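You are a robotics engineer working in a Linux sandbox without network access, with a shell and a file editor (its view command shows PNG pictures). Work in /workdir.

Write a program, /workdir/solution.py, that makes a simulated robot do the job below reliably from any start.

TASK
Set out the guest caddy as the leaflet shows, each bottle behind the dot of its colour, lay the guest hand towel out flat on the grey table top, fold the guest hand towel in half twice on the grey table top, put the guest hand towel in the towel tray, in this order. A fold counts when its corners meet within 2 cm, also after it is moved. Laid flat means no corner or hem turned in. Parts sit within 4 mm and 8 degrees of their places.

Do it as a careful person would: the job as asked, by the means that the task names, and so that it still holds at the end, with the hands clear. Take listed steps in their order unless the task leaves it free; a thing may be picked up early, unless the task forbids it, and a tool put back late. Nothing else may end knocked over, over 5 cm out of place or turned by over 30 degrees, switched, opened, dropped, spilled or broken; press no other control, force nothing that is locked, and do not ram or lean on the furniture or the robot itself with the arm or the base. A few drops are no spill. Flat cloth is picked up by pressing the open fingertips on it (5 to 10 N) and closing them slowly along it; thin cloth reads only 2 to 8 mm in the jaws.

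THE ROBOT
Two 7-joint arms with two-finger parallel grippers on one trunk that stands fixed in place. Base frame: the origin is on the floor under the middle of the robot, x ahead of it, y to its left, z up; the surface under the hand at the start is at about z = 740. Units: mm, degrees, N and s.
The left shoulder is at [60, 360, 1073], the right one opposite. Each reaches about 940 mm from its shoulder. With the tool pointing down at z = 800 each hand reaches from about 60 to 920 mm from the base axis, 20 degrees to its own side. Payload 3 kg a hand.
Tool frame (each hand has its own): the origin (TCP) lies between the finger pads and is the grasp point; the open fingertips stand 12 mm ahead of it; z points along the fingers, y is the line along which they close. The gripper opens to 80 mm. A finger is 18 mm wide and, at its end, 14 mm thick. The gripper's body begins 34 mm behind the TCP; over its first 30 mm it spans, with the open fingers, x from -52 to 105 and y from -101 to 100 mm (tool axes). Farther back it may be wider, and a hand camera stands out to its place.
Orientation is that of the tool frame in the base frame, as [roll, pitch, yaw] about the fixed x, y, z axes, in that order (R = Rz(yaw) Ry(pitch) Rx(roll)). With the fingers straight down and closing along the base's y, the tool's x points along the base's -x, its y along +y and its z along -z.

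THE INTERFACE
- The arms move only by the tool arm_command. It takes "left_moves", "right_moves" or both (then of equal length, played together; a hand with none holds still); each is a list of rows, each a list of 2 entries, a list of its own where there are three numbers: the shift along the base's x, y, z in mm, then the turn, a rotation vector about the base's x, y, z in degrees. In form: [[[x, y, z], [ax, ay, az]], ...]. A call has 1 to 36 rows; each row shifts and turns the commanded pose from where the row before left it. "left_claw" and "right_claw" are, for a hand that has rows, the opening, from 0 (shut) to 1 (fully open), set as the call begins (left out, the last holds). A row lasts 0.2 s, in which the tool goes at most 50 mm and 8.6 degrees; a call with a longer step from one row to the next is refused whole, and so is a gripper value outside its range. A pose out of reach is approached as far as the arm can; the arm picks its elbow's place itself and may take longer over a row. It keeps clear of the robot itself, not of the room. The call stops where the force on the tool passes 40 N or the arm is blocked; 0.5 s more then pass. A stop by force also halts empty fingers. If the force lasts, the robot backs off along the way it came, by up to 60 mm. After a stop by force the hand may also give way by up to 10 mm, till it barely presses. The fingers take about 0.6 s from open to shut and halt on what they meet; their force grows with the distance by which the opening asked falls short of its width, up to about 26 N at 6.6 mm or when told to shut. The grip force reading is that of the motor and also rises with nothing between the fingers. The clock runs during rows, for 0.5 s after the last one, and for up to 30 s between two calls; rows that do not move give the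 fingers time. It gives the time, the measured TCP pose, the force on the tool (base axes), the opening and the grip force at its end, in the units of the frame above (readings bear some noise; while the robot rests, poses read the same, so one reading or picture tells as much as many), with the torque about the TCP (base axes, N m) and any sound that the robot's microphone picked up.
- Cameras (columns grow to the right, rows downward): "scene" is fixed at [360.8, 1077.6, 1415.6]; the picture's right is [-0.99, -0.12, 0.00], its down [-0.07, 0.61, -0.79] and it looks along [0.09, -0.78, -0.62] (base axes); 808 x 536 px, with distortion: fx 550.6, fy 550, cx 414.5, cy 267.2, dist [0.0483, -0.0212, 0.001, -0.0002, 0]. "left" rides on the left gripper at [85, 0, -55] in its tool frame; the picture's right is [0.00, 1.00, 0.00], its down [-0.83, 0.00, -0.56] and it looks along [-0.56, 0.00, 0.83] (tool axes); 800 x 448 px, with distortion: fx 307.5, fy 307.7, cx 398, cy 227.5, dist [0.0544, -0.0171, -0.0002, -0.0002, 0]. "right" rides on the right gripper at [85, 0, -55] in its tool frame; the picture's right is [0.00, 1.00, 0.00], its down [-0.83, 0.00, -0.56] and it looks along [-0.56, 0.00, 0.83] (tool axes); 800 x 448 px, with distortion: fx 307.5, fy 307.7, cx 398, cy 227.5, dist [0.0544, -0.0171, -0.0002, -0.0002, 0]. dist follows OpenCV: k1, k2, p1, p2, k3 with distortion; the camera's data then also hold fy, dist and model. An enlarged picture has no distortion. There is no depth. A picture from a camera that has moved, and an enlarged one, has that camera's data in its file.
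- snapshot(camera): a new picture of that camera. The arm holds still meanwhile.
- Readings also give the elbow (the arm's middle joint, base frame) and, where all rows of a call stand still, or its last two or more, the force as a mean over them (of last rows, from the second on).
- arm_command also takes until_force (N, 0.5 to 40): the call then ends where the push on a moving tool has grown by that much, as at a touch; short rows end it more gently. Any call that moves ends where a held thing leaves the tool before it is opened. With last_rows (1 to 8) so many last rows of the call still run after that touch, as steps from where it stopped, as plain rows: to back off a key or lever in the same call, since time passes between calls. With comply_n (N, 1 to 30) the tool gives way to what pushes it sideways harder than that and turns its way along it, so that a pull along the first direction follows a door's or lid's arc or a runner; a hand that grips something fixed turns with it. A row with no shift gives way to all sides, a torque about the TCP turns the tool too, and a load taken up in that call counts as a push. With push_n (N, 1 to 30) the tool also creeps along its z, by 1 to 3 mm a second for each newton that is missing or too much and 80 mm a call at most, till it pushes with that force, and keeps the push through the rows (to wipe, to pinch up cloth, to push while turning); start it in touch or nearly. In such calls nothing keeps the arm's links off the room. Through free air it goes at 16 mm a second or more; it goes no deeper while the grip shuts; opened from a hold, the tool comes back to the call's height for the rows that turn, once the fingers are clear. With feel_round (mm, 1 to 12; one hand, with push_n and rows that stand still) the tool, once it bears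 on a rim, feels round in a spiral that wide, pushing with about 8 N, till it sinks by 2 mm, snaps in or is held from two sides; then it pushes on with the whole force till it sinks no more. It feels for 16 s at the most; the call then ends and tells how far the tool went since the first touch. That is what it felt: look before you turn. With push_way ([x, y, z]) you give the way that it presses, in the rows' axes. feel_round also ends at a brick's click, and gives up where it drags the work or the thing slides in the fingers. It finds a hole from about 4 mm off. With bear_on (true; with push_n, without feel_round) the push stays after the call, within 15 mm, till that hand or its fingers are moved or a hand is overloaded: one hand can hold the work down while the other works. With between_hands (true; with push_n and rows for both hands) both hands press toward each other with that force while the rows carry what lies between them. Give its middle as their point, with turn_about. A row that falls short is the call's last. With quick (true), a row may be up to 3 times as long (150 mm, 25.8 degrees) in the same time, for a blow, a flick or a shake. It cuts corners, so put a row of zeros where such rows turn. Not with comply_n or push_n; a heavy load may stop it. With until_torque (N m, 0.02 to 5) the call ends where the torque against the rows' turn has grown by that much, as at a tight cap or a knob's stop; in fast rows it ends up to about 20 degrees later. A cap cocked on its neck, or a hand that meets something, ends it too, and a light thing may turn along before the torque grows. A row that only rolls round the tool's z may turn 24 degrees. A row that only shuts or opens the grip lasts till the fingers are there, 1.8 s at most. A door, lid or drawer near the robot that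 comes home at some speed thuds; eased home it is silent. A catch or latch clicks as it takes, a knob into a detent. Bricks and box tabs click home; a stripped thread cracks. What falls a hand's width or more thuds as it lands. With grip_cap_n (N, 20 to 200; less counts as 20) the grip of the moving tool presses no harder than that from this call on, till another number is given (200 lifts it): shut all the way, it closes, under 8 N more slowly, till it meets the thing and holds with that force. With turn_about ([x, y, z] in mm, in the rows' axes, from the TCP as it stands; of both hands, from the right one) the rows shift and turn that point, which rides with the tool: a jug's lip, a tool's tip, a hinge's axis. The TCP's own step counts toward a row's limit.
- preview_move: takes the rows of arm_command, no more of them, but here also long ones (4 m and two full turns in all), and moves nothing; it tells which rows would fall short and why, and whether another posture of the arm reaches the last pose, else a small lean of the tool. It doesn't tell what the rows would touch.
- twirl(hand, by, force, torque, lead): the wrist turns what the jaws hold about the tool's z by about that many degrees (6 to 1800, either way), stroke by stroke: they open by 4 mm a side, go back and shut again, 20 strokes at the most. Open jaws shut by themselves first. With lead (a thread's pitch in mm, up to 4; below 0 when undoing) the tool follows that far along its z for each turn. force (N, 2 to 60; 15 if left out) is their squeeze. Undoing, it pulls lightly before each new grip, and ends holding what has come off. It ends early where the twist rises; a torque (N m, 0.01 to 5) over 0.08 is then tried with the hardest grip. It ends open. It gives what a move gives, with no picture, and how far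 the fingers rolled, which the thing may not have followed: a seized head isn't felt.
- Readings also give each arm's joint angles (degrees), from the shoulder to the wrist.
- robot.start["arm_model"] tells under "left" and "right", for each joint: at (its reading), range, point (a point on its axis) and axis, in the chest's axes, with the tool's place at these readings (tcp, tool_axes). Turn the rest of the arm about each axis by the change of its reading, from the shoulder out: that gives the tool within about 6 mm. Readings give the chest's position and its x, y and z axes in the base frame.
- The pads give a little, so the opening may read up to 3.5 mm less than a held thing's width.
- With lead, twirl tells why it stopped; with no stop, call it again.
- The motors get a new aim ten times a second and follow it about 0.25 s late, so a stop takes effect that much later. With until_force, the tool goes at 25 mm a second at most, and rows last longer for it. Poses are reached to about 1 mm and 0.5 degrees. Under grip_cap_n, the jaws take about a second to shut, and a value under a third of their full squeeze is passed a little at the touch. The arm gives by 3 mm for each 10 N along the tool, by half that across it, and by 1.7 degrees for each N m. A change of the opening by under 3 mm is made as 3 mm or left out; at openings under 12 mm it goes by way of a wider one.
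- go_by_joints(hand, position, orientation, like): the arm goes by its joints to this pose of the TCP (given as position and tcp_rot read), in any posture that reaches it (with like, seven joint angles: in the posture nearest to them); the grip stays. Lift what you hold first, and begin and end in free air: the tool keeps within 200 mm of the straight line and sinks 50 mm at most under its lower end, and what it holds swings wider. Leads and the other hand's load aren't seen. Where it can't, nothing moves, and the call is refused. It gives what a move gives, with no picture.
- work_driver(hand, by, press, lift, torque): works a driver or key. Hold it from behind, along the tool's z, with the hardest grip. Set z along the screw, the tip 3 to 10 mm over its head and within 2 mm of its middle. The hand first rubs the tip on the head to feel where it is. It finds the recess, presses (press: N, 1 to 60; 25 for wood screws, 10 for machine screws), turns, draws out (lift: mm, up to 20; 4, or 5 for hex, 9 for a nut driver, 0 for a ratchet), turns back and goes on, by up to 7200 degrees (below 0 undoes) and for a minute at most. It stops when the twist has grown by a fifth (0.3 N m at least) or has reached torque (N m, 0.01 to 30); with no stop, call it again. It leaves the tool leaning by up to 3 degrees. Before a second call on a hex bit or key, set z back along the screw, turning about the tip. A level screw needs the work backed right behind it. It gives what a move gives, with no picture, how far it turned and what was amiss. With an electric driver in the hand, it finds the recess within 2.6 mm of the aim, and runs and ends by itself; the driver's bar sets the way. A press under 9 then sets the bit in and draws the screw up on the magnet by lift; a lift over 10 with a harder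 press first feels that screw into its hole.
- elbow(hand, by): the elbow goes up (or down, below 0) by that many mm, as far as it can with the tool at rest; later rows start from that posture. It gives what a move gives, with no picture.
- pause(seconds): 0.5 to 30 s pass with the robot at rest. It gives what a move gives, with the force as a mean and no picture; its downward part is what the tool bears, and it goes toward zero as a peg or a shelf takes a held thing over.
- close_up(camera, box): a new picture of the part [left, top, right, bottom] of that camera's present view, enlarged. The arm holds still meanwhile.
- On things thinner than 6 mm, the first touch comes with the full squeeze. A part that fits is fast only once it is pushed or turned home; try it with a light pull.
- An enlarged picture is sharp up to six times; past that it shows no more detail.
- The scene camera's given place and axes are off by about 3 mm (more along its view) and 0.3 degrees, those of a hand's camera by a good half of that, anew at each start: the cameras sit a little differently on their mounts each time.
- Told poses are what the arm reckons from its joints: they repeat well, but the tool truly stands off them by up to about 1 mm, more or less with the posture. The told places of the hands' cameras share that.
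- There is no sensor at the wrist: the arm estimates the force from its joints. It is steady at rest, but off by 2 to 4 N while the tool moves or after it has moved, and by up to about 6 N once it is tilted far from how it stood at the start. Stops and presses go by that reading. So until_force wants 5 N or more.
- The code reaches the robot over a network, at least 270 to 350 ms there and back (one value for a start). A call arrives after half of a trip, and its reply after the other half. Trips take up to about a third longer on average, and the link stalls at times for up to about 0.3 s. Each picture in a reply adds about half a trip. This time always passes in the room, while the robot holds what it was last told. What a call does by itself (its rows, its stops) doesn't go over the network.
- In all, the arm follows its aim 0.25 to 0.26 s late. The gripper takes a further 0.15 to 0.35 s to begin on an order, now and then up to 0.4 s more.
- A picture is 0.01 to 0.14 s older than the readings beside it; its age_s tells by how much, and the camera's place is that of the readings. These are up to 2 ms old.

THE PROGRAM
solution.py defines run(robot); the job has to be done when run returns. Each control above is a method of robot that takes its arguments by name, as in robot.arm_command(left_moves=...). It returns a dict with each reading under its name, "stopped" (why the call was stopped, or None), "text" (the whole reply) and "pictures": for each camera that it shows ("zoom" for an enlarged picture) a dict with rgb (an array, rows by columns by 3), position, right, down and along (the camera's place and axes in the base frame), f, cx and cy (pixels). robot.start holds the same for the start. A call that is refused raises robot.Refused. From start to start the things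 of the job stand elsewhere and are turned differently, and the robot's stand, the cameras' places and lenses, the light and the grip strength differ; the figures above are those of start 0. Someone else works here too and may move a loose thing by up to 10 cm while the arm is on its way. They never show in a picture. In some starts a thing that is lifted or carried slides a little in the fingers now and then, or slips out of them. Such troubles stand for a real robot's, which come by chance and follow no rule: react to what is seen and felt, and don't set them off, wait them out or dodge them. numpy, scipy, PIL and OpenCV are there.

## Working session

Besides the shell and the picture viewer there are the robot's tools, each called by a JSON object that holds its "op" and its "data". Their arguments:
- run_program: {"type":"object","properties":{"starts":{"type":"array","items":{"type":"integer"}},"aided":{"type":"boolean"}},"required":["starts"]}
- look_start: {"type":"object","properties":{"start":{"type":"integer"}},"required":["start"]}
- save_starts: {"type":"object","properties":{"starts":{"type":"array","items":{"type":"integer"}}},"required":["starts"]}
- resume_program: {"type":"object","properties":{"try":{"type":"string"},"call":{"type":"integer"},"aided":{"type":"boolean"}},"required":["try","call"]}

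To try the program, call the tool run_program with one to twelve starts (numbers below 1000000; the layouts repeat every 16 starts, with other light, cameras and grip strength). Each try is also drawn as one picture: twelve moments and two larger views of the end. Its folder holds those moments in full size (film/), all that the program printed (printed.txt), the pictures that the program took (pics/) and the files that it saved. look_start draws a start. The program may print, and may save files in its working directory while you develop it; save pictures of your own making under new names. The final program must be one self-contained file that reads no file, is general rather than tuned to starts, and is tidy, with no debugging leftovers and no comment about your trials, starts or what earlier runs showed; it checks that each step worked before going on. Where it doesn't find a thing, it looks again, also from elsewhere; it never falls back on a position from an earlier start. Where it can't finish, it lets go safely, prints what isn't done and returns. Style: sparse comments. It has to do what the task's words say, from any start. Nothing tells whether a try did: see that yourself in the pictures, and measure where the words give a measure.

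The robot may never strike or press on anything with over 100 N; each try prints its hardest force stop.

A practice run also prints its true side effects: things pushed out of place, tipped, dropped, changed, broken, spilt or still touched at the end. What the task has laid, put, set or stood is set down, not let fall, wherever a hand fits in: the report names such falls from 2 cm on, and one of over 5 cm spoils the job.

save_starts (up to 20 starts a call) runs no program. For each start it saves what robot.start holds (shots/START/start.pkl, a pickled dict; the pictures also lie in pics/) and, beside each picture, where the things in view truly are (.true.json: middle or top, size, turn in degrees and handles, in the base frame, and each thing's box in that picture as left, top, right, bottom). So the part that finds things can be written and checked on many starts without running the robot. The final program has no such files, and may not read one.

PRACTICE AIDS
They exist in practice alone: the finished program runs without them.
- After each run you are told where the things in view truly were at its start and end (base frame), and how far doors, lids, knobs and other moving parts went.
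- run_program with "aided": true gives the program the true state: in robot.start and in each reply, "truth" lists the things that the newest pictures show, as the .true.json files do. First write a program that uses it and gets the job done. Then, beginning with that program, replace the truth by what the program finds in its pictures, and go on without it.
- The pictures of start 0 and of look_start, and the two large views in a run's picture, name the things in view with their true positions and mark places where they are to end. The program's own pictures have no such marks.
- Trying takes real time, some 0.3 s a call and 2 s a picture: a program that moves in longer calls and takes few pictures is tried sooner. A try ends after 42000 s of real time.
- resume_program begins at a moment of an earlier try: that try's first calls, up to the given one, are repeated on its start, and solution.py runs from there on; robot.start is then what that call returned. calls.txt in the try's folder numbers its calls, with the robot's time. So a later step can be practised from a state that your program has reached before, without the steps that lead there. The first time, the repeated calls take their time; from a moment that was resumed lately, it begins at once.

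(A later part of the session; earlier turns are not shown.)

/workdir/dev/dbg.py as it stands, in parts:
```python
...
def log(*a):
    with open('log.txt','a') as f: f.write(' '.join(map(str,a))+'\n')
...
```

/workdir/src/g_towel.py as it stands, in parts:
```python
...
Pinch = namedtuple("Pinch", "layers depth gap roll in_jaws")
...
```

{"op": "run_program", "data": {"starts": [0,1,2,3,5,7,8,10,11,12,13,14], "aided": true}}

```text
start 0: the program ran to its end; ended at 332 s after 117 calls; force stops 0; side effects: none; picture: runs/020_start0/film.png
truly, at the start (base frame, mm): guest shampoo bottle middle [392.0, -57.0, 786.0], turned -105.0 degrees; guest conditioner bottle middle [401.0, -124.0, 786.0], turned -81.0 degrees; guest lotion bottle middle [530.0, 4.0, 786.0], turned 49.0 degrees; guest beaker middle [419.0, -332.0, 783.0], turned 76.0 degrees; guest soap dish middle [416.0, -207.0, 748.0], turned -90.0 degrees; guest soap middle [389.0, 15.0, 751.0], turned -128.0 degrees; guest toothbrush middle [327.0, -206.0, 761.0], turned -6.0 degrees; guest hand towel middle [465.0, 258.0, 761.0], its own corners [[486.0, 194.0, 743.0], [562.0, 260.0, 743.0], [552.0, 345.0, 743.0], [307.0, 329.0, 744.0]], 29% lying open; grey table top top [638.0, 200.0, 740.0], turned -90.0 degrees; towel tray top [495.0, 592.0, 746.0], turned -86.0 degrees; toothbrush rest middle [331.0, -182.0, 749.0], turned -96.0 degrees; guest caddy middle [592.0, -160.0, 757.0], turned -90.0 degrees; towel tray middle [495.0, 592.0, 757.0], turned -86.0 degrees
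truly, at the end (base frame, mm): guest shampoo bottle middle [392.0, -57.0, 786.0], turned -105.0 degrees; guest conditioner bottle middle [401.0, -124.0, 786.0], turned -81.0 degrees; guest lotion bottle middle [530.0, 4.0, 786.0], turned 49.0 degrees; guest beaker middle [419.0, -332.0, 783.0], turned 76.0 degrees; guest soap dish middle [416.0, -207.0, 748.0], turned -90.0 degrees; guest soap middle [389.0, 15.0, 751.0], turned -128.0 degrees; guest toothbrush middle [327.0, -206.0, 761.0], turned -6.0 degrees; guest hand towel middle [495.0, 246.0, 746.0], its own corners [[580.0, 93.0, 751.0], [603.0, 387.0, 759.0], [603.0, 387.0, 743.0], [569.0, 92.0, 743.0]], 51% lying open; grey table top top [638.0, 200.0, 740.0], turned -90.0 degrees; towel tray top [495.0, 592.0, 746.0], turned -86.0 degrees

start 1: the program ran to its end; ended at 271 s after 112 calls; force stops 0; side effects: none; picture: runs/020_start1/film.png
truly, at the start (base frame, mm): guest shampoo bottle middle [536.0, -304.0, 786.0], turned -77.0 degrees; guest conditioner bottle middle [527.0, -399.0, 786.0], turned -119.0 degrees; guest lotion bottle middle [709.0, -120.0, 786.0], turned 60.0 degrees; guest beaker middle [669.0, -528.0, 783.0], turned -93.0 degrees; guest soap dish middle [504.0, -160.0, 748.0], turned -106.0 degrees; guest soap middle [586.0, -470.0, 751.0], turned -98.0 degrees; guest toothbrush middle [471.0, -354.0, 761.0], turned 4.0 degrees; guest hand towel middle [665.0, 56.0, 762.0], its own corners [[708.0, -6.0, 743.0], [769.0, 61.0, 743.0], [714.0, 187.0, 743.0], [489.0, 79.0, 751.0]], 32% lying open; grey table top top [738.0, 0.0, 740.0], turned -90.0 degrees; towel tray top [702.0, 367.0, 746.0], turned -100.0 degrees; toothbrush rest middle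 [470.0, -330.0, 749.0], turned -86.0 degrees; towel tray middle [702.0, 367.0, 757.0], turned -100.0 degrees; guest caddy middle [692.0, -360.0, 757.0], turned -90.0 degrees
truly, at the end (base frame, mm): guest shampoo bottle middle [536.0, -304.0, 786.0], turned -77.0 degrees; guest conditioner bottle middle [527.0, -399.0, 786.0], turned -119.0 degrees; guest lotion bottle middle [709.0, -120.0, 786.0], turned 60.0 degrees; guest beaker middle [669.0, -528.0, 783.0], turned -93.0 degrees; guest soap dish middle [504.0, -160.0, 748.0], turned -106.0 degrees; guest soap middle [586.0, -470.0, 751.0], turned -98.0 degrees; guest toothbrush middle [471.0, -354.0, 761.0], turned 4.0 degrees; guest hand towel middle [658.0, 349.0, 768.0], its own corners [[815.0, 394.0, 763.0], [664.0, 281.0, 760.0], [682.0, 316.0, 749.0], [792.0, 325.0, 749.0]], 30% lying open; grey table top top [738.0, 0.0, 740.0], turned -90.0 degrees; towel tray middle [702.0, 367.0, 757.0], turned -100.0 degrees

start 2: the program ran to its end; ended at 183 s after 70 calls; force stops 0; side effects: none; picture: runs/020_start2/film.png
truly, at the start (base frame, mm): guest shampoo bottle middle [456.0, -272.0, 786.0], turned -75.0 degrees; guest conditioner bottle middle [504.0, -356.0, 786.0], turned -73.0 degrees; guest lotion bottle middle [627.0, -190.0, 786.0], turned 150.0 degrees; guest beaker middle [405.0, -534.0, 783.0], turned -145.0 degrees; guest soap dish middle [499.0, -125.0, 748.0], turned 168.0 degrees; guest soap middle [524.0, -474.0, 751.0], turned 98.0 degrees; guest toothbrush middle [399.0, -397.0, 761.0], turned 2.0 degrees; guest hand towel middle [534.0, -11.0, 763.0], its own corners [[572.0, -74.0, 743.0], [634.0, 4.0, 743.0], [595.0, 107.0, 743.0],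 [361.0, 25.0, 748.0]], 31% lying open; grey table top top [688.0, 0.0, 740.0], turned -90.0 degrees; towel tray top [576.0, 376.0, 746.0], turned -85.0 degrees; guest caddy middle [642.0, -360.0, 757.0], turned -90.0 degrees; toothbrush rest middle [400.0, -373.0, 749.0], turned -88.0 degrees; towel tray middle [576.0, 376.0, 757.0], turned -85.0 degrees; caddy leaflet middle [857.0, -412.0, 873.0], turned -87.0 degrees
truly, at the end (base frame, mm): guest shampoo bottle middle [456.0, -272.0, 786.0], turned -75.0 degrees; guest conditioner bottle middle [504.0, -356.0, 786.0], turned -73.0 degrees; guest lotion bottle middle [627.0, -190.0, 786.0], turned 150.0 degrees; guest beaker middle [405.0, -534.0, 783.0], turned -145.0 degrees; guest soap dish middle [499.0, -125.0, 748.0], turned 168.0 degrees; guest soap middle [524.0, -474.0, 751.0], turned 98.0 degrees; guest toothbrush middle [399.0, -397.0, 761.0], turned 2.0 degrees; guest hand towel middle [457.0, 67.0, 746.0], its own corners [[547.0, -83.0, 743.0], [558.0, 211.0, 744.0], [538.0, 213.0, 750.0], [548.0, -82.0, 763.0]], 51% lying open; grey table top top [688.0, 0.0, 740.0], turned -90.0 degrees; towel tray top [576.0, 376.0, 746.0], turned -85.0 degrees

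start 3: the program ran to its end; ended at 150 s after 59 calls; force stops 0; side effects: none; picture: runs/020_start3/film.png
truly, at the start (base frame, mm): guest shampoo bottle middle [403.0, -168.0, 786.0], turned -92.0 degrees; guest conditioner bottle middle [491.0, -310.0, 786.0], turned -75.0 degrees; guest lotion bottle middle [489.0, -104.0, 786.0], turned 80.0 degrees; guest beaker middle [482.0, -374.0, 783.0], turned 179.0 degrees; guest soap dish middle [374.0, -439.0, 748.0], turned 0.0 degrees; guest soap middle [457.0, -239.0, 751.0], turned -39.0 degrees; guest toothbrush middle [331.0, -274.0, 761.0], turned -35.0 degrees; guest hand towel middle [467.0, 102.0, 761.0], its own corners [[466.0, 32.0, 743.0], [560.0, 66.0, 743.0], [583.0, 159.0, 743.0], [339.0, 221.0, 748.0]], 30% lying open; grey table top top [638.0, 100.0, 740.0], turned -90.0 degrees; towel tray top [488.0, 505.0, 746.0], turned -81.0 degrees; guest caddy middle [592.0, -260.0, 757.0], turned -90.0 degrees; caddy leaflet middle [802.0, -173.0, 873.0], turned -92.0 degrees; toothbrush rest middle [345.0, -255.0, 749.0], turned -125.0 degrees; towel tray middle [488.0, 505.0, 757.0], turned -81.0 degrees
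truly, at the end (base frame, mm): guest shampoo bottle middle [403.0, -168.0, 786.0], turned -92.0 degrees; guest conditioner bottle middle [491.0, -310.0, 786.0], turned -75.0 degrees; guest lotion bottle middle [489.0, -104.0, 786.0], turned 80.0 degrees; guest beaker middle [482.0, -374.0, 783.0], turned 179.0 degrees; guest soap dish middle [374.0, -439.0, 748.0], turned 0.0 degrees; guest soap middle [457.0, -239.0, 751.0], turned -39.0 degrees; guest toothbrush middle [331.0, -274.0, 761.0], turned -35.0 degrees; guest hand towel middle [445.0, 198.0, 746.0], its own corners [[547.0, 343.0, 745.0], [532.0, 49.0, 743.0], [531.0, 44.0, 749.0], [550.0, 335.0, 750.0]], 50% lying open; grey table top top [638.0, 100.0, 740.0], turned -90.0 degrees; towel tray top [488.0, 505.0, 746.0], turned -81.0 degrees

start 5: the program ran to its end; ended at 304 s after 94 calls; force stops 0; side effects: none; picture: runs/020_start5/film.png
truly, at the start (base frame, mm): guest shampoo bottle middle [492.0, -516.0, 786.0], turned -79.0 degrees; guest conditioner bottle middle [552.0, -568.0, 786.0], turned -55.0 degrees; guest lotion bottle middle [561.0, -480.0, 786.0], turned -120.0 degrees; guest beaker middle [618.0, -748.0, 783.0], turned 58.0 degrees; guest soap dish middle [461.0, -425.0, 748.0], turned -48.0 degrees; guest soap middle [629.0, -357.0, 751.0], turned -159.0 degrees; guest toothbrush middle [439.0, -574.0, 761.0], turned 0.0 degrees; guest hand towel middle [586.0, -165.0, 762.0], its own corners [[618.0, -229.0, 743.0], [684.0, -155.0, 743.0], [655.0, -57.0, 743.0], [412.0, -122.0, 750.0]], 31% lying open; grey table top top [738.0, -200.0, 740.0], turned -90.0 degrees; towel tray top [592.0, 119.0, 746.0], turned -115.0 degrees; toothbrush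 rest middle [440.0, -550.0, 749.0], turned -90.0 degrees; towel tray middle [592.0, 119.0, 757.0], turned -115.0 degrees
truly, at the end (base frame, mm): guest shampoo bottle middle [492.0, -516.0, 786.0], turned -79.0 degrees; guest conditioner bottle middle [552.0, -568.0, 786.0], turned -55.0 degrees; guest lotion bottle middle [561.0, -480.0, 786.0], turned -120.0 degrees; guest beaker middle [618.0, -748.0, 783.0], turned 58.0 degrees; guest soap dish middle [462.0, -426.0, 748.0], turned -46.0 degrees; guest soap middle [629.0, -357.0, 751.0], turned -159.0 degrees; guest toothbrush middle [439.0, -574.0, 761.0], turned 0.0 degrees; guest hand towel middle [471.0, -236.0, 759.0], its own corners [[369.0, -349.0, 747.0], [397.0, -384.0, 743.0], [463.0, -40.0, 747.0], [401.0, -77.0, 780.0]], 34% lying open; grey table top top [738.0, -200.0, 740.0], turned -90.0 degrees; towel tray top [592.0, 119.0, 746.0], turned -115.0 degrees

start 7: the program ran to its end; ended at 303 s after 99 calls; force stops 0; side effects: none; picture: runs/020_start7/film.png
truly, at the start (base frame, mm): guest shampoo bottle middle [518.0, -238.0, 786.0], turned -74.0 degrees; guest conditioner bottle middle [457.0, -206.0, 786.0], turned -107.0 degrees; guest lotion bottle middle [632.0, -84.0, 786.0], turned -81.0 degrees; guest beaker middle [518.0, -423.0, 783.0], turned -135.0 degrees; guest soap dish middle [443.0, -83.0, 748.0], turned -19.0 degrees; guest soap middle [459.0, -317.0, 751.0], turned -97.0 degrees; guest toothbrush middle [390.0, -254.0, 761.0], turned 3.0 degrees; guest hand towel middle [560.0, 168.0, 761.0], its own corners [[583.0, 101.0, 743.0], [658.0, 166.0, 743.0], [643.0, 267.0, 743.0], [399.0, 240.0, 750.0]], 31% lying open; grey table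 top top [688.0, 100.0, 740.0], turned -90.0 degrees; towel tray top [634.0, 421.0, 746.0], turned -79.0 degrees; toothbrush rest middle [390.0, -230.0, 749.0], turned -87.0 degrees; guest caddy middle [642.0, -260.0, 757.0], turned -90.0 degrees; towel tray middle [634.0, 421.0, 757.0], turned -79.0 degrees; caddy leaflet middle [878.0, -207.0, 873.0], turned -90.0 degrees
truly, at the end (base frame, mm): guest shampoo bottle middle [518.0, -238.0, 786.0], turned -74.0 degrees; guest conditioner bottle middle [457.0, -206.0, 786.0], turned -107.0 degrees; guest lotion bottle middle [632.0, -84.0, 786.0], turned -81.0 degrees; guest beaker middle [518.0, -423.0, 783.0], turned -135.0 degrees; guest soap dish middle [443.0, -83.0, 748.0], turned -19.0 degrees; guest soap middle [459.0, -317.0, 751.0], turned -97.0 degrees; guest toothbrush middle [390.0, -254.0, 761.0], turned 3.0 degrees; guest hand towel middle [419.0, 70.0, 754.0], its own corners [[332.0, -51.0, 750.0], [475.0, -49.0, 748.0], [440.0, 280.0, 743.0], [404.0, 227.0, 753.0]], 39% lying open; grey table top top [688.0, 100.0, 740.0], turned -90.0 degrees; towel tray top [634.0, 421.0, 746.0], turned -79.0 degrees

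start 8: the program ran to its end; ended at 281 s after 93 calls; force stops 0; side effects: none; picture: runs/020_start8/film.png
truly, at the start (base frame, mm): guest shampoo bottle middle [458.0, -277.0, 786.0], turned -167.0 degrees; guest conditioner bottle middle [514.0, -324.0, 786.0], turned -109.0 degrees; guest lotion bottle middle [515.0, -236.0, 786.0], turned -18.0 degrees; guest beaker middle [502.0, -511.0, 783.0], turned -84.0 degrees; guest soap dish middle [501.0, -132.0, 748.0], turned 102.0 degrees; guest soap middle [500.0, -423.0, 751.0], turned -83.0 degrees; guest toothbrush middle [395.0, -379.0, 761.0], turned 1.0 degrees; guest hand towel middle [535.0, 144.0, 766.0], its own corners [[567.0, 83.0, 743.0], [632.0, 150.0, 743.0], [606.0, 247.0, 773.0], [369.0, 194.0, 744.0]], 28% lying open; grey table top top [688.0, 50.0, 740.0], turned -90.0 degrees; towel tray top [646.0, 365.0, 746.0], turned -64.0 degrees; guest caddy middle [642.0, -310.0, 757.0], turned -90.0 degrees; toothbrush rest middle [396.0, -355.0, 749.0], turned -89.0 degrees; towel tray middle [646.0, 365.0, 757.0], turned -64.0 degrees; caddy leaflet middle [851.0, -211.0, 873.0], turned -88.0 degrees
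truly, at the end (base frame, mm): guest shampoo bottle middle [458.0, -277.0, 786.0], turned -167.0 degrees; guest conditioner bottle middle [514.0, -324.0, 786.0], turned -109.0 degrees; guest lotion bottle middle [515.0, -236.0, 786.0], turned -18.0 degrees; guest beaker middle [502.0, -511.0, 783.0], turned -84.0 degrees; guest soap dish middle [501.0, -132.0, 748.0], turned 102.0 degrees; guest soap middle [500.0, -423.0, 751.0], turned -83.0 degrees; guest toothbrush middle [395.0, -379.0, 761.0], turned 1.0 degrees; guest hand towel middle [469.0, 100.0, 750.0], its own corners [[584.0, 206.0, 809.0], [630.0, -33.0, 747.0], [449.0, -65.0, 749.0], [499.0, 217.0, 751.0]], 60% lying open; grey table top top [688.0, 50.0, 740.0], turned -90.0 degrees; towel tray top [646.0, 365.0, 746.0], turned -64.0 degrees

start 10: the program ran to its end; ended at 181 s after 70 calls; force stops 0; side effects: none; picture: runs/020_start10/film.png
truly, at the start (base frame, mm): guest shampoo bottle middle [525.0, -312.0, 786.0], turned -56.0 degrees; guest conditioner bottle middle [574.0, -410.0, 786.0], turned -112.0 degrees; guest lotion bottle middle [462.0, -221.0, 786.0], turned 67.0 degrees; guest beaker middle [473.0, -513.0, 783.0], turned -128.0 degrees; guest soap dish middle [558.0, -151.0, 748.0], turned 177.0 degrees; guest soap middle [648.0, -562.0, 751.0], turned -40.0 degrees; guest toothbrush middle [443.0, -365.0, 761.0], turned -14.0 degrees; guest hand towel middle [576.0, -14.0, 762.0], its own corners [[592.0, -81.0, 743.0], [677.0, -26.0, 743.0], [666.0, 76.0, 743.0], [423.0, 66.0, 747.0]], 29% lying open; grey table top top [738.0, 0.0, 740.0], turned -90.0 degrees; towel tray top [710.0, 375.0, 746.0], turned -68.0 degrees; toothbrush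 rest middle [450.0, -342.0, 749.0], turned -104.0 degrees; guest caddy middle [692.0, -360.0, 757.0], turned -90.0 degrees; towel tray middle [710.0, 375.0, 757.0], turned -68.0 degrees
truly, at the end (base frame, mm): guest shampoo bottle middle [525.0, -312.0, 786.0], turned -56.0 degrees; guest conditioner bottle middle [574.0, -410.0, 786.0], turned -112.0 degrees; guest lotion bottle middle [462.0, -221.0, 786.0], turned 67.0 degrees; guest beaker middle [473.0, -513.0, 783.0], turned -128.0 degrees; guest soap dish middle [558.0, -151.0, 748.0], turned 177.0 degrees; guest soap middle [648.0, -562.0, 751.0], turned -40.0 degrees; guest toothbrush middle [443.0, -365.0, 761.0], turned -14.0 degrees; guest hand towel middle [587.0, 48.0, 743.0], its own corners [[793.0, -103.0, 743.0], [790.0, 194.0, 743.0], [381.0, 198.0, 741.0], [378.0, -90.0, 740.0]], 100% lying open; grey table top top [738.0, 0.0, 740.0], turned -90.0 degrees; towel tray top [710.0, 375.0, 746.0], turned -68.0 degrees

start 11: the program ran to its end; ended at 204 s after 82 calls; force stops 0; side effects: none; picture: runs/020_start11/film.png
truly, at the start (base frame, mm): guest shampoo bottle middle [463.0, -386.0, 786.0], turned -68.0 degrees; guest conditioner bottle middle [537.0, -498.0, 786.0], turned 90.0 degrees; guest lotion bottle middle [633.0, -244.0, 786.0], turned -102.0 degrees; guest beaker middle [435.0, -598.0, 783.0], turned -54.0 degrees; guest soap dish middle [478.0, -240.0, 748.0], turned -113.0 degrees; guest soap middle [613.0, -631.0, 751.0], turned 162.0 degrees; guest toothbrush middle [398.0, -417.0, 761.0], turned -5.0 degrees; guest hand towel middle [600.0, -21.0, 762.0], its own corners [[631.0, -82.0, 743.0], [697.0, -12.0, 743.0], [682.0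, 71.0, 743.0], [441.0, 39.0, 752.0]], 29% lying open; grey table top top [688.0, -50.0, 740.0], turned -90.0 degrees; towel tray top [575.0, 299.0, 746.0], turned -113.0 degrees; guest caddy middle [642.0, -410.0, 757.0], turned -90.0 degrees; toothbrush rest middle [401.0, -393.0, 749.0], turned -95.0 degrees; towel tray middle [575.0, 299.0, 757.0], turned -113.0 degrees; caddy leaflet middle [870.0, -447.0, 873.0], turned -94.0 degrees
truly, at the end (base frame, mm): guest shampoo bottle middle [463.0, -386.0, 786.0], turned -68.0 degrees; guest conditioner bottle middle [537.0, -498.0, 786.0], turned 90.0 degrees; guest lotion bottle middle [633.0, -244.0, 786.0], turned -102.0 degrees; guest beaker middle [435.0, -598.0, 783.0], turned -54.0 degrees; guest soap dish middle [478.0, -240.0, 748.0], turned -113.0 degrees; guest soap middle [613.0, -631.0, 751.0], turned 162.0 degrees; guest toothbrush middle [398.0, -417.0, 761.0], turned -5.0 degrees; guest hand towel middle [565.0, 292.0, 760.0], its own corners [[695.0, 303.0, 765.0], [564.0, 272.0, 749.0], [693.0, 304.0, 749.0], [706.0, 339.0, 749.0]], 31% lying open; grey table top top [688.0, -50.0, 740.0], turned -90.0 degrees; towel tray top [575.0, 299.0, 746.0], turned -113.0 degrees; towel tray middle [575.0, 299.0, 757.0], turned -113.0 degrees; toothbrush rest middle [401.0, -393.0, 749.0], turned -95.0 degrees

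start 12: the program ran to its end; ended at 208 s after 80 calls; force stops 0; side effects: none; picture: runs/020_start12/film.png
truly, at the start (base frame, mm): guest shampoo bottle middle [420.0, -263.0, 786.0], turned 42.0 degrees; guest conditioner bottle middle [478.0, -254.0, 786.0], turned -104.0 degrees; guest lotion bottle middle [578.0, -95.0, 786.0], turned -59.0 degrees; guest beaker middle [452.0, -367.0, 783.0], turned 167.0 degrees; guest soap dish middle [427.0, -493.0, 748.0], turned 138.0 degrees; guest soap middle [363.0, -28.0, 751.0], turned 154.0 degrees; guest toothbrush middle [329.0, -253.0, 761.0], turned -23.0 degrees; guest hand towel middle [524.0, 149.0, 762.0], its own corners [[556.0, 87.0, 743.0], [619.0, 161.0, 743.0], [591.0, 258.0, 743.0], [350.0, 191.0, 750.0]], 31% lying open; grey table top top [638.0, 100.0, 740.0], turned -90.0 degrees; towel tray top [583.0, 475.0, 746.0], turned -76.0 degrees; caddy leaflet middle [795.0, -218.0, 873.0], turned -83.0 degrees; guest caddy middle [592.0, -260.0, 757.0], turned -90.0 degrees; towel tray middle [583.0, 475.0, 757.0], turned -76.0 degrees
truly, at the end (base frame, mm): guest shampoo bottle middle [420.0, -263.0, 786.0], turned 42.0 degrees; guest conditioner bottle middle [478.0, -254.0, 786.0], turned -104.0 degrees; guest beaker middle [452.0, -367.0, 783.0], turned 167.0 degrees; guest soap dish middle [427.0, -493.0, 748.0], turned 138.0 degrees; guest toothbrush middle [329.0, -253.0, 761.0], turned -23.0 degrees; guest hand towel middle [594.0, 476.0, 758.0], its own corners [[672.0, 563.0, 771.0], [674.0, 559.0, 749.0], [674.0, 563.0, 755.0], [669.0, 579.0, 770.0]], 28% lying open; grey table top top [638.0, 100.0, 740.0], turned -90.0 degrees; towel tray top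 [583.0, 475.0, 746.0], turned -76.0 degrees; towel tray middle [583.0, 475.0, 757.0], turned -76.0 degrees

start 13: the program ran to its end; ended at 310 s after 93 calls; force stops 0; side effects: none; picture: runs/020_start13/film.png
truly, at the start (base frame, mm): guest shampoo bottle middle [350.0, -200.0, 786.0], turned -107.0 degrees; guest conditioner bottle middle [384.0, -343.0, 786.0], turned 98.0 degrees; guest lotion bottle middle [425.0, -22.0, 786.0], turned -17.0 degrees; guest beaker middle [564.0, -435.0, 783.0], turned 168.0 degrees; guest soap dish middle [242.0, -96.0, 748.0], turned -101.0 degrees; guest soap middle [296.0, -398.0, 751.0], turned -89.0 degrees; guest toothbrush middle [235.0, -243.0, 761.0], turned 5.0 degrees; guest hand towel middle [417.0, 142.0, 761.0], its own corners [[420.0, 74.0, 743.0], [514.0, 119.0, 743.0], [526.0, 203.0, 743.0], [281.0, 246.0, 749.0]], 31% lying open; grey table top top [538.0, 100.0, 740.0], turned -90.0 degrees; towel tray top [393.0, 394.0, 746.0], turned -75.0 degrees; guest caddy middle [492.0, -260.0, 757.0], turned -90.0 degrees; caddy leaflet middle [745.0, -130.0, 873.0], turned -85.0 degrees; towel tray middle [393.0, 394.0, 757.0], turned -75.0 degrees; toothbrush rest middle [235.0, -219.0, 749.0], turned -85.0 degrees
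truly, at the end (base frame, mm): guest shampoo bottle middle [350.0, -200.0, 786.0], turned -107.0 degrees; guest conditioner bottle middle [384.0, -343.0, 786.0], turned 98.0 degrees; guest lotion bottle middle [396.0, -113.0, 755.0], turned 95.0 degrees; guest beaker middle [564.0, -435.0, 783.0], turned 168.0 degrees; guest soap dish middle [232.0, -103.0, 748.0], turned -95.0 degrees; guest soap middle [296.0, -398.0, 751.0], turned -89.0 degrees; guest toothbrush middle [235.0, -243.0, 761.0], turned 5.0 degrees; guest hand towel middle [307.0, -11.0, 754.0], its own corners [[275.0, 186.0, 747.0], [333.0, -67.0, 743.0], [374.0, -191.0, 764.0], [456.0, 52.0, 750.0]], 46% lying open; grey table top top [538.0, 100.0, 740.0], turned -90.0 degrees; towel tray top [393.0, 396.0, 746.0], turned -76.0 degrees; towel tray middle [393.0, 396.0, 757.0], turned -76.0 degrees

start 14: the program ran to its end; ended at 335 s after 106 calls; force stops 0; side effects: none; picture: runs/020_start14/film.png
truly, at the start (base frame, mm): guest shampoo bottle middle [348.0, -100.0, 786.0], turned -17.0 degrees; guest conditioner bottle middle [383.0, -300.0, 786.0], turned -146.0 degrees; guest lotion bottle middle [438.0, -33.0, 786.0], turned 175.0 degrees; guest beaker middle [305.0, -399.0, 783.0], turned -75.0 degrees; guest soap dish middle [352.0, -14.0, 748.0], turned -147.0 degrees; guest soap middle [342.0, -167.0, 751.0], turned 94.0 degrees; guest toothbrush middle [287.0, -214.0, 761.0], turned 0.0 degrees; guest hand towel middle [445.0, 213.0, 761.0], its own corners [[448.0, 145.0, 743.0], [541.0, 188.0, 743.0], [555.0, 268.0, 743.0], [309.0, 320.0, 748.0]], 30% lying open; grey table top top [588.0, 150.0, 740.0], turned -90.0 degrees; towel tray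 top [449.0, 557.0, 746.0], turned -61.0 degrees; guest caddy middle [542.0, -210.0, 757.0], turned -90.0 degrees; caddy leaflet middle [765.0, -162.0, 873.0], turned -89.0 degrees; toothbrush rest middle [288.0, -190.0, 749.0], turned -90.0 degrees; towel tray middle [449.0, 557.0, 757.0], turned -61.0 degrees
truly, at the end (base frame, mm): guest shampoo bottle middle [348.0, -100.0, 786.0], turned -17.0 degrees; guest conditioner bottle middle [383.0, -300.0, 786.0], turned -146.0 degrees; guest lotion bottle middle [438.0, -33.0, 786.0], turned 175.0 degrees; guest beaker middle [305.0, -399.0, 783.0], turned -75.0 degrees; guest soap dish middle [352.0, -14.0, 748.0], turned -147.0 degrees; guest soap middle [342.0, -167.0, 751.0], turned 94.0 degrees; guest toothbrush middle [287.0, -214.0, 761.0], turned 0.0 degrees; guest hand towel middle [528.0, 224.0, 746.0], its own corners [[371.0, 76.0, 743.0], [659.0, 25.0, 746.0], [644.0, 439.0, 743.0], [362.0, 361.0, 745.0]], 84% lying open; grey table top top [588.0, 150.0, 740.0], turned -90.0 degrees; towel tray top [449.0, 557.0, 746.0], turned -61.0 degrees
```

```bash
cd /workdir; cat > dev/lt.sh <<'E'
#!/bin/bash
# lt.sh RUN STARTS... : condensed towel logs
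r=$1; shift
for s in "$@"; do echo "== $s"; sed 's/\.0\b//g; s/  */ /g; s/, /,/g; s/; the commanded.*//; s/-> None//; s/Pinch(layers=1,//; s/\],\[/|/g; s/\[\[/[/g; s/\]\]/]/g; s/stopped in row//; s/out of reach,approached as far as the arm can//' runs/${r}_start$s/log.txt | grep -v "${X:-^zzz}" | cut -c1-${W:-170}; done
E
chmod +x dev/lt.sh; dev/lt.sh 020 0 1 2 3 11 12
```

```text
== 0
6 9.1 choose_site  [340.1 238.4] [620.1 238.4] edge 288 cpu3
wipe 25 depth=34,gap=50,roll=0,in_jaws=26)
9 24.4 start [486,194,743|562,260,743|552,345,743|307,329,744] 0.29 809
 hems 23:4.7 -3:6.8 3-:6.8 3-:6.9
 PREVIEW 10 right hand would fall short: row 8,9,10,11 (row 8: the arm would meet the other arm; short by 14 mm and 1 degrees; another posture of the arm reaches the last
 PREVIEW 12 right hand would fall short: row 7,8,9,10 (row 7: the arm would meet the other arm; short by 13 mm and 0 degrees; another posture of the arm reaches the last 
17 45.6 pinch -> True [2.7,3.8] [322,321,764,-50,-8,9|435,154,765,114,-12,27] 
 STOP 20 52.7  5 (left hand): the force on the tool changed by as much as was asked
20 52.7 draw_taut 110.00 -> 111.30 [-0.3,-5,-0.6|-1.4,3.3,-1] 
24 67.6 lay  fully False 
27 78.2 laid [369,207,743|594,77,745|551,373,743|440,357,750] 0.52 794
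 area 0.533 [246.9 297.5 206.3 276.8]
 hems 12:3.7 -2:5.8 -1:5.8 --:6
32 96.8 pinch -> True [2.9,2.7] [582,93,763,87,-0,-6|539,357,763,-86,0,-6] 
38 116.5 lay  fully True 
41 126.5 laid [630,34,744|343,84,743|334,363,756|600,422,746] 0.69 779
 area 0.706 [287.6 398. 276.3 296.6]
 hems 10:3.3 03:6 0-:6.1 -0:6.1
46 145.4 pinch -> False [0.2,4.4] [355,86,762,-20,0,0|611,40,762,188,-0,0] 
49 152.4 lay  fully True 
52 161.4 laid [627,20,743|345,82,743|339,369,756|591,411,743] 0.7 781
 area 0.714 [287.9 397. 270.1 300.3]
 hems 10:3.6 1-:5.7 -1:6.2 0-:6.7
57 178.8 pinch -> False [0,4.8] [360,91,762,-16,0,0|611,33,762,183,-0,0] 
60 185.3 lay  fully True 
63 194.2 laid [625,8,743|343,79,743|344,375,756|570,401,743] 0.72 778
 area 0.728 [293.4 397.9 257. 309. ]
 hems 10:3.5 0-:5.5 1-:5.8 --:6
68 211 pinch -> True [4.4,4.8] [359,94,762,-15,0,0|611,29,763,176,-6,0] 
71 217.4 draw_taut 129.79 -> 132.77 [-1.3,-3,1.4|-1.6,0.8,-0.2] 
75 233.2 lay  fully True 
78 243.3 laid [348,93,743|340,379,743|756,390,743|755,93,743] 1 751
 area 1.021 [408. 295.1 413.3 294.3]
82 251.2 sight ['moved[-0.8 -2.8] err[-2.7 0.4]','moved[2.4 1.6] err[-0.9 -3.5]'] jaw [|] [80,80]
85 263.9 pinch -> False [0,4.6] [347,366,762,-88,0,0|356,104,762,92,0,0] 
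88 270.1 fold -> False 
95 288.6 sight ['moved[-0.2 0.2] err[-1.8 0.6]','moved[1.7 1.4] err[-3. -1.8]'] jaw [|] [79.8,80]
98 298 pinch -> True [4.6,4.4] [366,372,762,-94,0,-0|349,107,762,86,0,0] 
102 303.7 sight ['moved[-27.8 3.2] err[-2.8 0.4]','moved[-31.2 3.5] err[ 3.1 -0. ]'] jaw [[12,-1,14]|[10,1,13]] [4.4,4.4]
105 307.3 sight ['moved[0.7 0.5] err[-2.2 1. ]','moved[-1. -1.1] err[ 2.1 -1.1]'] jaw [[12,-1,14]|[11,1,12]] [4.4,4.4]
108 314.5 fold -> True 
111 325.6 fold1 [580,93,751|603,387,759|603,387,743|569,92,743] 0.51 760
ERR1 [0. 0.] [-11. -1.] [201.9 295.3 210.4 297.3]
117 331 fold2 [580,93,751|603,387,759|603,387,743|569,92,743] 0.51 760
ERR2 [0,0|23,294|23,294|-11,-1] [201.4 296. 211. 297.8]
== 1
4 8.4 choose_site  [418.5 69.3] [618.5 69.3] edge 387 cpu4
wipe 25 depth=34,gap=50,roll=0,in_jaws=26)
6 19.6 start [708,-6,743|769,61,743|714,187,743|489,79,751] 0.32 819
 hems 23:4.4 23:6.4 3-:6.6 3-:6.9
12 39.2 pinch -> True [4.6,2.5] [697,179,762,-184,-0,0|499,82,764,50,8,9] 
 STOP 15 47.8  13 (left hand): the force on the tool changed by as much as was asked
15 47.8 draw_taut 110.00 -> 129.71 [-0.3,-4.9,0.4|0.9,4.7,-0.3] 
19 63 lay  fully True 
22 71.6 laid [846,-64,743|826,230,743|417,211,743|431,-76,750] 1 750
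 area 1.028 [414.4 298.2 412.1 297.3]
26 78.5 sight ['moved[ 1.4 -1.4] err[-2.3 0.8]','moved[-0.1 0.1] err[-2.4 -7.6]'] jaw [|] [79.9,80]
29 90.6 pinch -> False [0,4] [424,198,762,-87,0,0|437,-69,762,93,0,0] 
32 97.6 fold -> False 
43 117.4 sight ['moved[ 0.9 -0.2] err[-1.4 1.2]','moved[1. 0.] err[-3.7 -4. ]'] jaw [|] [80,79.4]
46 126.9 pinch -> False [0,3.4] [426,198,762,-89,0,0|433,-68,762,91,0,0] 
49 133.6 fold -> False 
56 150.5 sight ['moved[-0.2 -0.3] err[-1.2 1.1]','moved[-0.2 0.6] err[-2.9 -3.9]'] jaw [|] [79.9,80]
59 160.1 pinch -> True [8.8,5.9] [432,198,762,-89,0,0|435,-67,762,91,0,0] 
62 164.3 sight ['moved[-54.4 -6.8] err[1.1 0.3]','moved[-56.8 -4.3] err[-1.3 -1.7]'] jaw [[12,-1,13]|[5,3,7]] [4.9,5.9]
65 167.6 sight ['moved[ 0.8 -0.4] err[ 1.9 -0.1]','moved[ 0.4 -1. ] err[-0.9 -2.7]'] jaw [[12,-1,14]|[5,2,7]] [4.9,5.9]
68 175.1 fold -> True 
71 184.3 fold1 [572,-83,743|564,212,743|572,210,750|579,-80,750] 0.52 756
ERR1 [ 8. -2.] [7. 3.] [210.6 293.7 210.8 298.5]
75 193.7 sight ['moved[-2.6 -0.8] err[ 2.3 -1.6]','moved[5.3 1. ] err[-200.3 -6.9]'] jaw [|] [79.8,79.9]
78 203 pinch -> True [8.2,4.8] [562,-71,767,-178,-12,5|383,-76,767,2,12,5] 
82 206.9 sight ['moved[ 14.2 -15.2] err[5.8 3.6]','moved[16.9 3.7] err[-202.3 20.2]'] jaw [[15,4,16|18,3,8]|] [8.2,2.8]
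85 210.3 sight ['moved[-0.5 1.3] err[5.2 2.9]','moved[ 0.3 -2.5] err[-202. 15.7]'] jaw [[14,3,17|16,2,8]|] [8.2,2.8]
88 217.6 fold -> True 
 SHORT 89 219.3 right hand  row 4 (row 4: the arm would meet the other arm; short by 44 mm and 0 degrees)
92 226.5 fold2 [582,195,769|578,203,743|584,203,749|586,211,767] 0.26 771
ERR2 [0,0|-4,8|2,8|4,16] [208.2 155.3 208.7 144.6]
 SHORT 93 229.2 right hand  row 2 (row 2: the arm would meet the other arm; short by 44 mm and 0 degrees)
100 246.5 pinch -> True [13.1] [573,135,774,-89,-10,-0] 
106 262.6 stow -> True 
112 270 stow [815,394,763|664,281,760|682,316,749|792,325,749] 0.3 803
ERR3 [0,0|-151,-113|-133,-78|-23,-69]
== 2
6 9.9 choose_site  [378.2 79.7] [578.2 79.7] edge 336 cpu4
wipe 0 depth=34,gap=50,roll=4,in_jaws=26)
8 21.4 start [572,-74,743|634,4,743|595,107,743|361,25,748] 0.31 814
 hems 23:5.4 23:7 3-:7.2 3-:7.3
14 39.6 pinch -> False [0,3.8] [574,102,762,-191,-1,-4|372,30,764,44,11,6] 
17 45.6 lay  fully True 
20 55.8 laid [572,-74,743|634,4,743|599,81,743|356,25,743] 0.32 814
 area 0.34 [246.9 193.5 186. 196.5]
 hems 23:4.7 -2:6.2 3-:6.4 23:6.6
25 74.9 pinch -> True [3.8,5.2] [578,74,762,-200,-1,-4|369,26,764,48,11,6] 
28 84.7 draw_taut 110.00 -> 131.71 [-0.1,-6,0.7|1,4.7,0] 
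32 98.9 lay  fully True 
35 108.1 laid [791,-78,743|796,219,743|392,229,746|385,-61,743] 1 755
 area 1.021 [408.9 297.4 407.7 295.1]
39 115.2 sight ['moved[ 1. -0.8] err[-3.5 -0.6]','moved[-0.2 1.8] err[-4.6 -3. ]'] jaw [|] [80,80]
42 124.7 pinch -> True [4.3,4.9] [396,214,762,-92,4,-0|389,-50,762,88,4,-0] 
46 129.9 sight ['moved[-21.3 -14.3] err[-1.2 3.1]','moved[-30.3 -17.4] err[ 1.1 -1.3]'] jaw [[12,-0,1]|[10,0,12]] [2.9,4.9]
49 133.8 sight ['moved[ 1.9 -0.6] err[0.7 2.5]','moved[-0.7 0.3] err[ 0.4 -1. ]'] jaw [[12,-0,0]|[10,2,12]] [2.9,4.9]
52 141.1 fold -> True 
55 150.4 fold1 [547,-83,743|558,211,744|538,213,750|548,-82,763] 0.51 766
ERR1 [-20. 2.] [1. 1.] [210.9 298.7 199.9 300. ]
 PREVIEW 56 right hand would fall short: row 8,9,10,11 (row 8: the arm would meet the other arm; short by 65 mm and 1 degrees; another posture of the arm reaches the last
 PREVIEW 58 right hand would fall short: row 6,7,8,9 (row 6: the arm would meet the other arm; short by 80 mm and 1 degrees; another posture of the arm reaches the last p
58 156.6 fold -> False 
 PREVIEW 61 right hand would fall short: row 8,9,10,11 (row 8: the arm would meet the other arm; short by 65 mm and 1 degrees; another posture of the arm reaches the last
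 PREVIEW 63 right hand would fall short: row 6,7,8,9 (row 6: the arm would meet the other arm; short by 80 mm and 1 degrees; another posture of the arm reaches the last p
63 167.3 fold -> False 
 PREVIEW 66 right hand would fall short: row 8,9,10,11 (row 8: the arm would meet the other arm; short by 65 mm and 1 degrees; another posture of the arm reaches the last
 PREVIEW 68 right hand would fall short: row 6,7,8,9 (row 6: the arm would meet the other arm; short by 80 mm and 1 degrees; another posture of the arm reaches the last p
68 177.8 fold -> False 
70 182.7 fold2 [547,-83,743|558,211,744|538,213,750|548,-82,763] 0.51 766
ERR2 [0,0|11,294|-9,296|1,1] [210.8 298. 199. 300.1]
== 3
6 8.8 choose_site  [358.7 209.1] [558.7 209.1] edge 287 cpu3
wipe 0 depth=34,gap=50,roll=4,in_jaws=26)
9 24.8 start [466,32,743|560,66,743|583,159,743|339,221,748] 0.3 807
 hems 23:4.6 3-:6.4 23:6.7 23:6.9
14 41.5 pinch -> True [4.6,4.8] [566,164,764,133,-11,6|356,219,763,19,-4,-6] 
17 50.8 draw_taut 110.00 -> 132.00 [-0.5,-4.5,-1.9|1.4,4.8,-0.8] 
21 66.6 lay  fully True 
24 77.3 laid [768,355,746|763,59,743|349,62,745|355,355,754] 1 756
 area 1.028 [415.9 297.2 415.4 296. ]
28 85.8 sight ['moved[-0.9 -0.1] err[-4.6 4.1]','moved[-0.1 -1.3] err[-0.3 -0.1]'] jaw [|] [80,79.8]
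31 96.4 pinch -> True [3,4.8] [358,345,762,-90,4,-0|357,76,762,90,4,-0] 
34 100.7 sight ['moved[-11.2 -12.6] err[-1.5 2. ]','moved[-23.6 -13. ] err[ 2.2 -1.6]'] jaw [[11,-0,-3]|[13,0,11]] [2.9,3.4]
37 104.6 sight ['moved[0.1 0. ] err[-1.4 2.1]','moved[ 0.7 -0.3] err[ 2.9 -1.9]'] jaw [[11,-0,-2]|[13,1,11]] [2.9,3.2]
40 111.8 fold -> True 
43 121.8 fold1 [547,343,745|532,49,743|531,44,749|550,335,750] 0.5 763
ERR1 [-1. -5.] [ 3. -8.] [202.3 296.1 207.1 299.2]
 PREVIEW 44 right hand would fall short: row 7,8,9,10 (row 7: the arm would meet the other arm; short by 77 mm and 2 degrees; another posture of the arm reaches the last 
 PREVIEW 46 right hand would fall short: row 6 (row 6: the arm would meet the other arm; short by 104 mm and 3 degrees; another posture of the arm reaches the last pose)
46 126.3 fold -> False 
 PREVIEW 50 right hand would fall short: row 7,8,9,10 (row 7: the arm would meet the other arm; short by 78 mm and 2 degrees; another posture of the arm reaches the last 
 PREVIEW 52 right hand would fall short: row 6 (row 6: the arm would meet the other arm; short by 102 mm and 2 degrees; another posture of the arm reaches the last pose)
52 137 fold -> False 
 PREVIEW 55 right hand would fall short: row 7,8,9,10 (row 7: the arm would meet the other arm; short by 78 mm and 2 degrees; another posture of the arm reaches the last 
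 PREVIEW 57 right hand would fall short: row 6 (row 6: the arm would meet the other arm; short by 109 mm and 3 degrees; another posture of the arm reaches the last pose)
57 145.8 fold -> False 
59 149.7 fold2 [547,343,745|532,49,743|531,44,749|550,335,750] 0.5 763
ERR2 [0,0|-15,-294|-16,-299|3,-8] [202.8 296.7 206.9 299.4]
== 11
6 11 choose_site  [398.5 -22. ] [598.5 -22. ] edge 337 cpu3
wipe 25 depth=34,gap=50,roll=4,in_jaws=26)
8 21.4 start [631,-82,743|697,-12,743|682,71,743|441,39,752] 0.29 809
 hems 23:4.9 3-:6.2 -2:6.7 23:6.9
13 39.9 pinch -> True [4.5,4.5] [662,67,762,-201,-1,-4|452,40,764,36,12,4] 
 STOP 16 48.9  13 (right hand): the force on the tool changed by as much as was asked
16 48.9 draw_taut 110.00 -> 127.92 [0.9,-3.2,-0.7|-0.4,2.1,0.9] 
20 63.4 lay  fully True 
27 76.2 laid [798,-187,743|804,109,743|393,117,743|385,-167,743] 1 752
 area 1.031 [414.9 297.5 413.9 297.1]
31 83.3 sight ['moved[1.7 0.3] err[0.2 3.7]','moved[0.6 3.1] err[-2.6 -6.5]'] jaw [|] [80.1,79.8]
34 92.7 pinch -> True [4.5,4.5] [401,106,762,-92,4,-0|391,-160,762,88,4,-0] 
37 96.8 sight ['moved[-30. -1.3] err[2.9 1.4]','moved[-32.7 -3.9] err[ 0.5 -3.5]'] jaw [[11,-2,13]|[6,1,9]] [4.5,4.2]
40 100.6 sight ['moved[0.6 0.4] err[3.5 1.8]','moved[-0.8 0.5] err[-0.4 -3. ]'] jaw [[11,-1,12]|[5,2,8]] [4.5,4.2]
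43 107.7 fold -> True 
46 116.6 fold1 [563,-171,743|574,124,743|583,120,756|557,-169,764] 0.52 764
ERR1 [ 9. -4.] [-6. 2.] [210.2 298.9 211.5 300.1]
51 127.8 sight ['moved[-2.2 -0.5] err[ 1.8 -5.5]','moved[4.9 1.1] err[-201. 8.8]'] jaw [|] [79.4,80.1]
54 137.8 pinch -> True [3.8,9.8] [374,-149,767,-4,12,4|554,-162,767,176,-12,6] 
58 141.5 sight ['moved[ 4.8 -20.9] err[8.3 2.4]','moved[11.6 -8.8] err[-196. 28.5]'] jaw [|[12,0,10|-0,1,-9]] [3.8,5.2]
61 144.7 sight ['moved[-2.2 -1.5] err[6.1 0.9]','moved[ 1.9 -3.1] err[-194.1 25.4]'] jaw [|[12,1,10|-1,1,-8]] [3.8,5.2]
65 153.3 fold -> True 
68 163.6 fold2 [579,108,765|582,100,743|592,95,748|592,135,743] 0.3 778
ERR2 [0,0|3,-8|13,-13|13,27] [204.3 172.3 200.6 157.5]
74 182.9 pinch -> True [14.3] [569,45,774,-94,-10,1] 
80 199.2 stow -> True 
82 203.6 stow [695,303,765|564,272,749|693,304,749|706,339,749] 0.31 795
ERR3 [0,0|-131,-31|-2,1|11,36]
== 12
6 10.3 choose_site  [356.6 170.5] [636.6 170.5] edge 285 cpu3
wipe 25 depth=34,gap=50,roll=2,in_jaws=26)
9 27.4 start [556,87,743|619,161,743|591,258,743|350,191,750] 0.31 811
 hems 23:4.9 3-:6.8 23:6.9 3-:7
15 50.9 pinch -> True [4.7,6.2] [572,254,764,-194,-12,1|364,196,762,43,1,-1] 
 STOP 18 59.8  12 (right hand): the force on the tool changed by as much as was asked
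18 59.8 draw_taut 110.00 -> 125.91 [-0.1,-3.5,-0.7|0.3,4.2,0.4] 
22 74.4 lay  fully True 
25 83.8 laid [786,43,743|760,339,743|351,312,743|370,28,748] 1 749
 area 1.024 [416.7 297.3 414.2 295. ]
29 91.1 sight ['moved[3. 0.5] err[-0.2 2.7]','moved[ 1.4 -2.1] err[ 0.8 -10.1]'] jaw [|] [80,80]
32 100.8 pinch -> True [4.7,3.7] [360,301,762,-86,2,0|378,32,762,94,2,0] 
35 104.8 sight ['moved[-28.7 5.6] err[3.8 3.3]','moved[-18.2 1. ] err[ 0.6 -4.6]'] jaw [[11,-1,12]|[-3,-0,-6]] [4.7,3.4]
38 108.4 sight ['moved[-0.6 -1. ] err[3.2 2.3]','moved[1.3 1.7] err[ 1.9 -2.9]'] jaw [[11,-1,12]|[-2,-0,-6]] [4.7,3.4]
41 115.7 fold -> True 
44 125.6 fold1 [636,28,743|595,321,743|606,321,756|640,35,746] 0.52 758
ERR1 [11. 0.] [4. 7.] [210.3 294.9 211.5 300.8]
49 137.2 sight ['moved[-0. -3.4] err[ 5.6 -0.2]','moved[5.2 1.5] err[-197.8 -22.4]'] jaw [|] [80,79.4]
52 147.5 pinch -> True [10.5,5.3] [628,40,767,-174,-13,4|448,21,767,6,11,6] 
56 151.2 sight ['moved[ 20.8 -18.1] err[11.2 5.9]','moved[23.3 5.9] err[-196.7 8.5]'] jaw [[10,4,14|15,3,7]|] [9.3,2.8]
59 154.4 sight ['moved[-0.3 -1.4] err[10.9 4.5]','moved[ 3.1 -4.6] err[-193.6 3.9]'] jaw [[9,4,14|14,4,7]|] [9.3,2.8]
63 162.8 fold -> True 
 SHORT 64 165.4 right hand  row 5 (row 5: the arm would meet the other arm; short by 14 mm and 0 degrees)
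68 176.1 fold2 [615,304,774|616,304,743|628,303,749|618,319,771] 0.27 776
ERR2 [0,0|1,0|13,-1|3,15] [206.2 157.5 208.7 144.3]
73 189 pinch -> True [15.5] [614,244,774,-83,-10,-1] 
78 203.5 stow -> True 
80 207.1 stow [672,563,771|674,559,749|674,563,755|669,579,770] 0.28 779
ERR3 [0,0|2,-4|2,0|-3,16]
```

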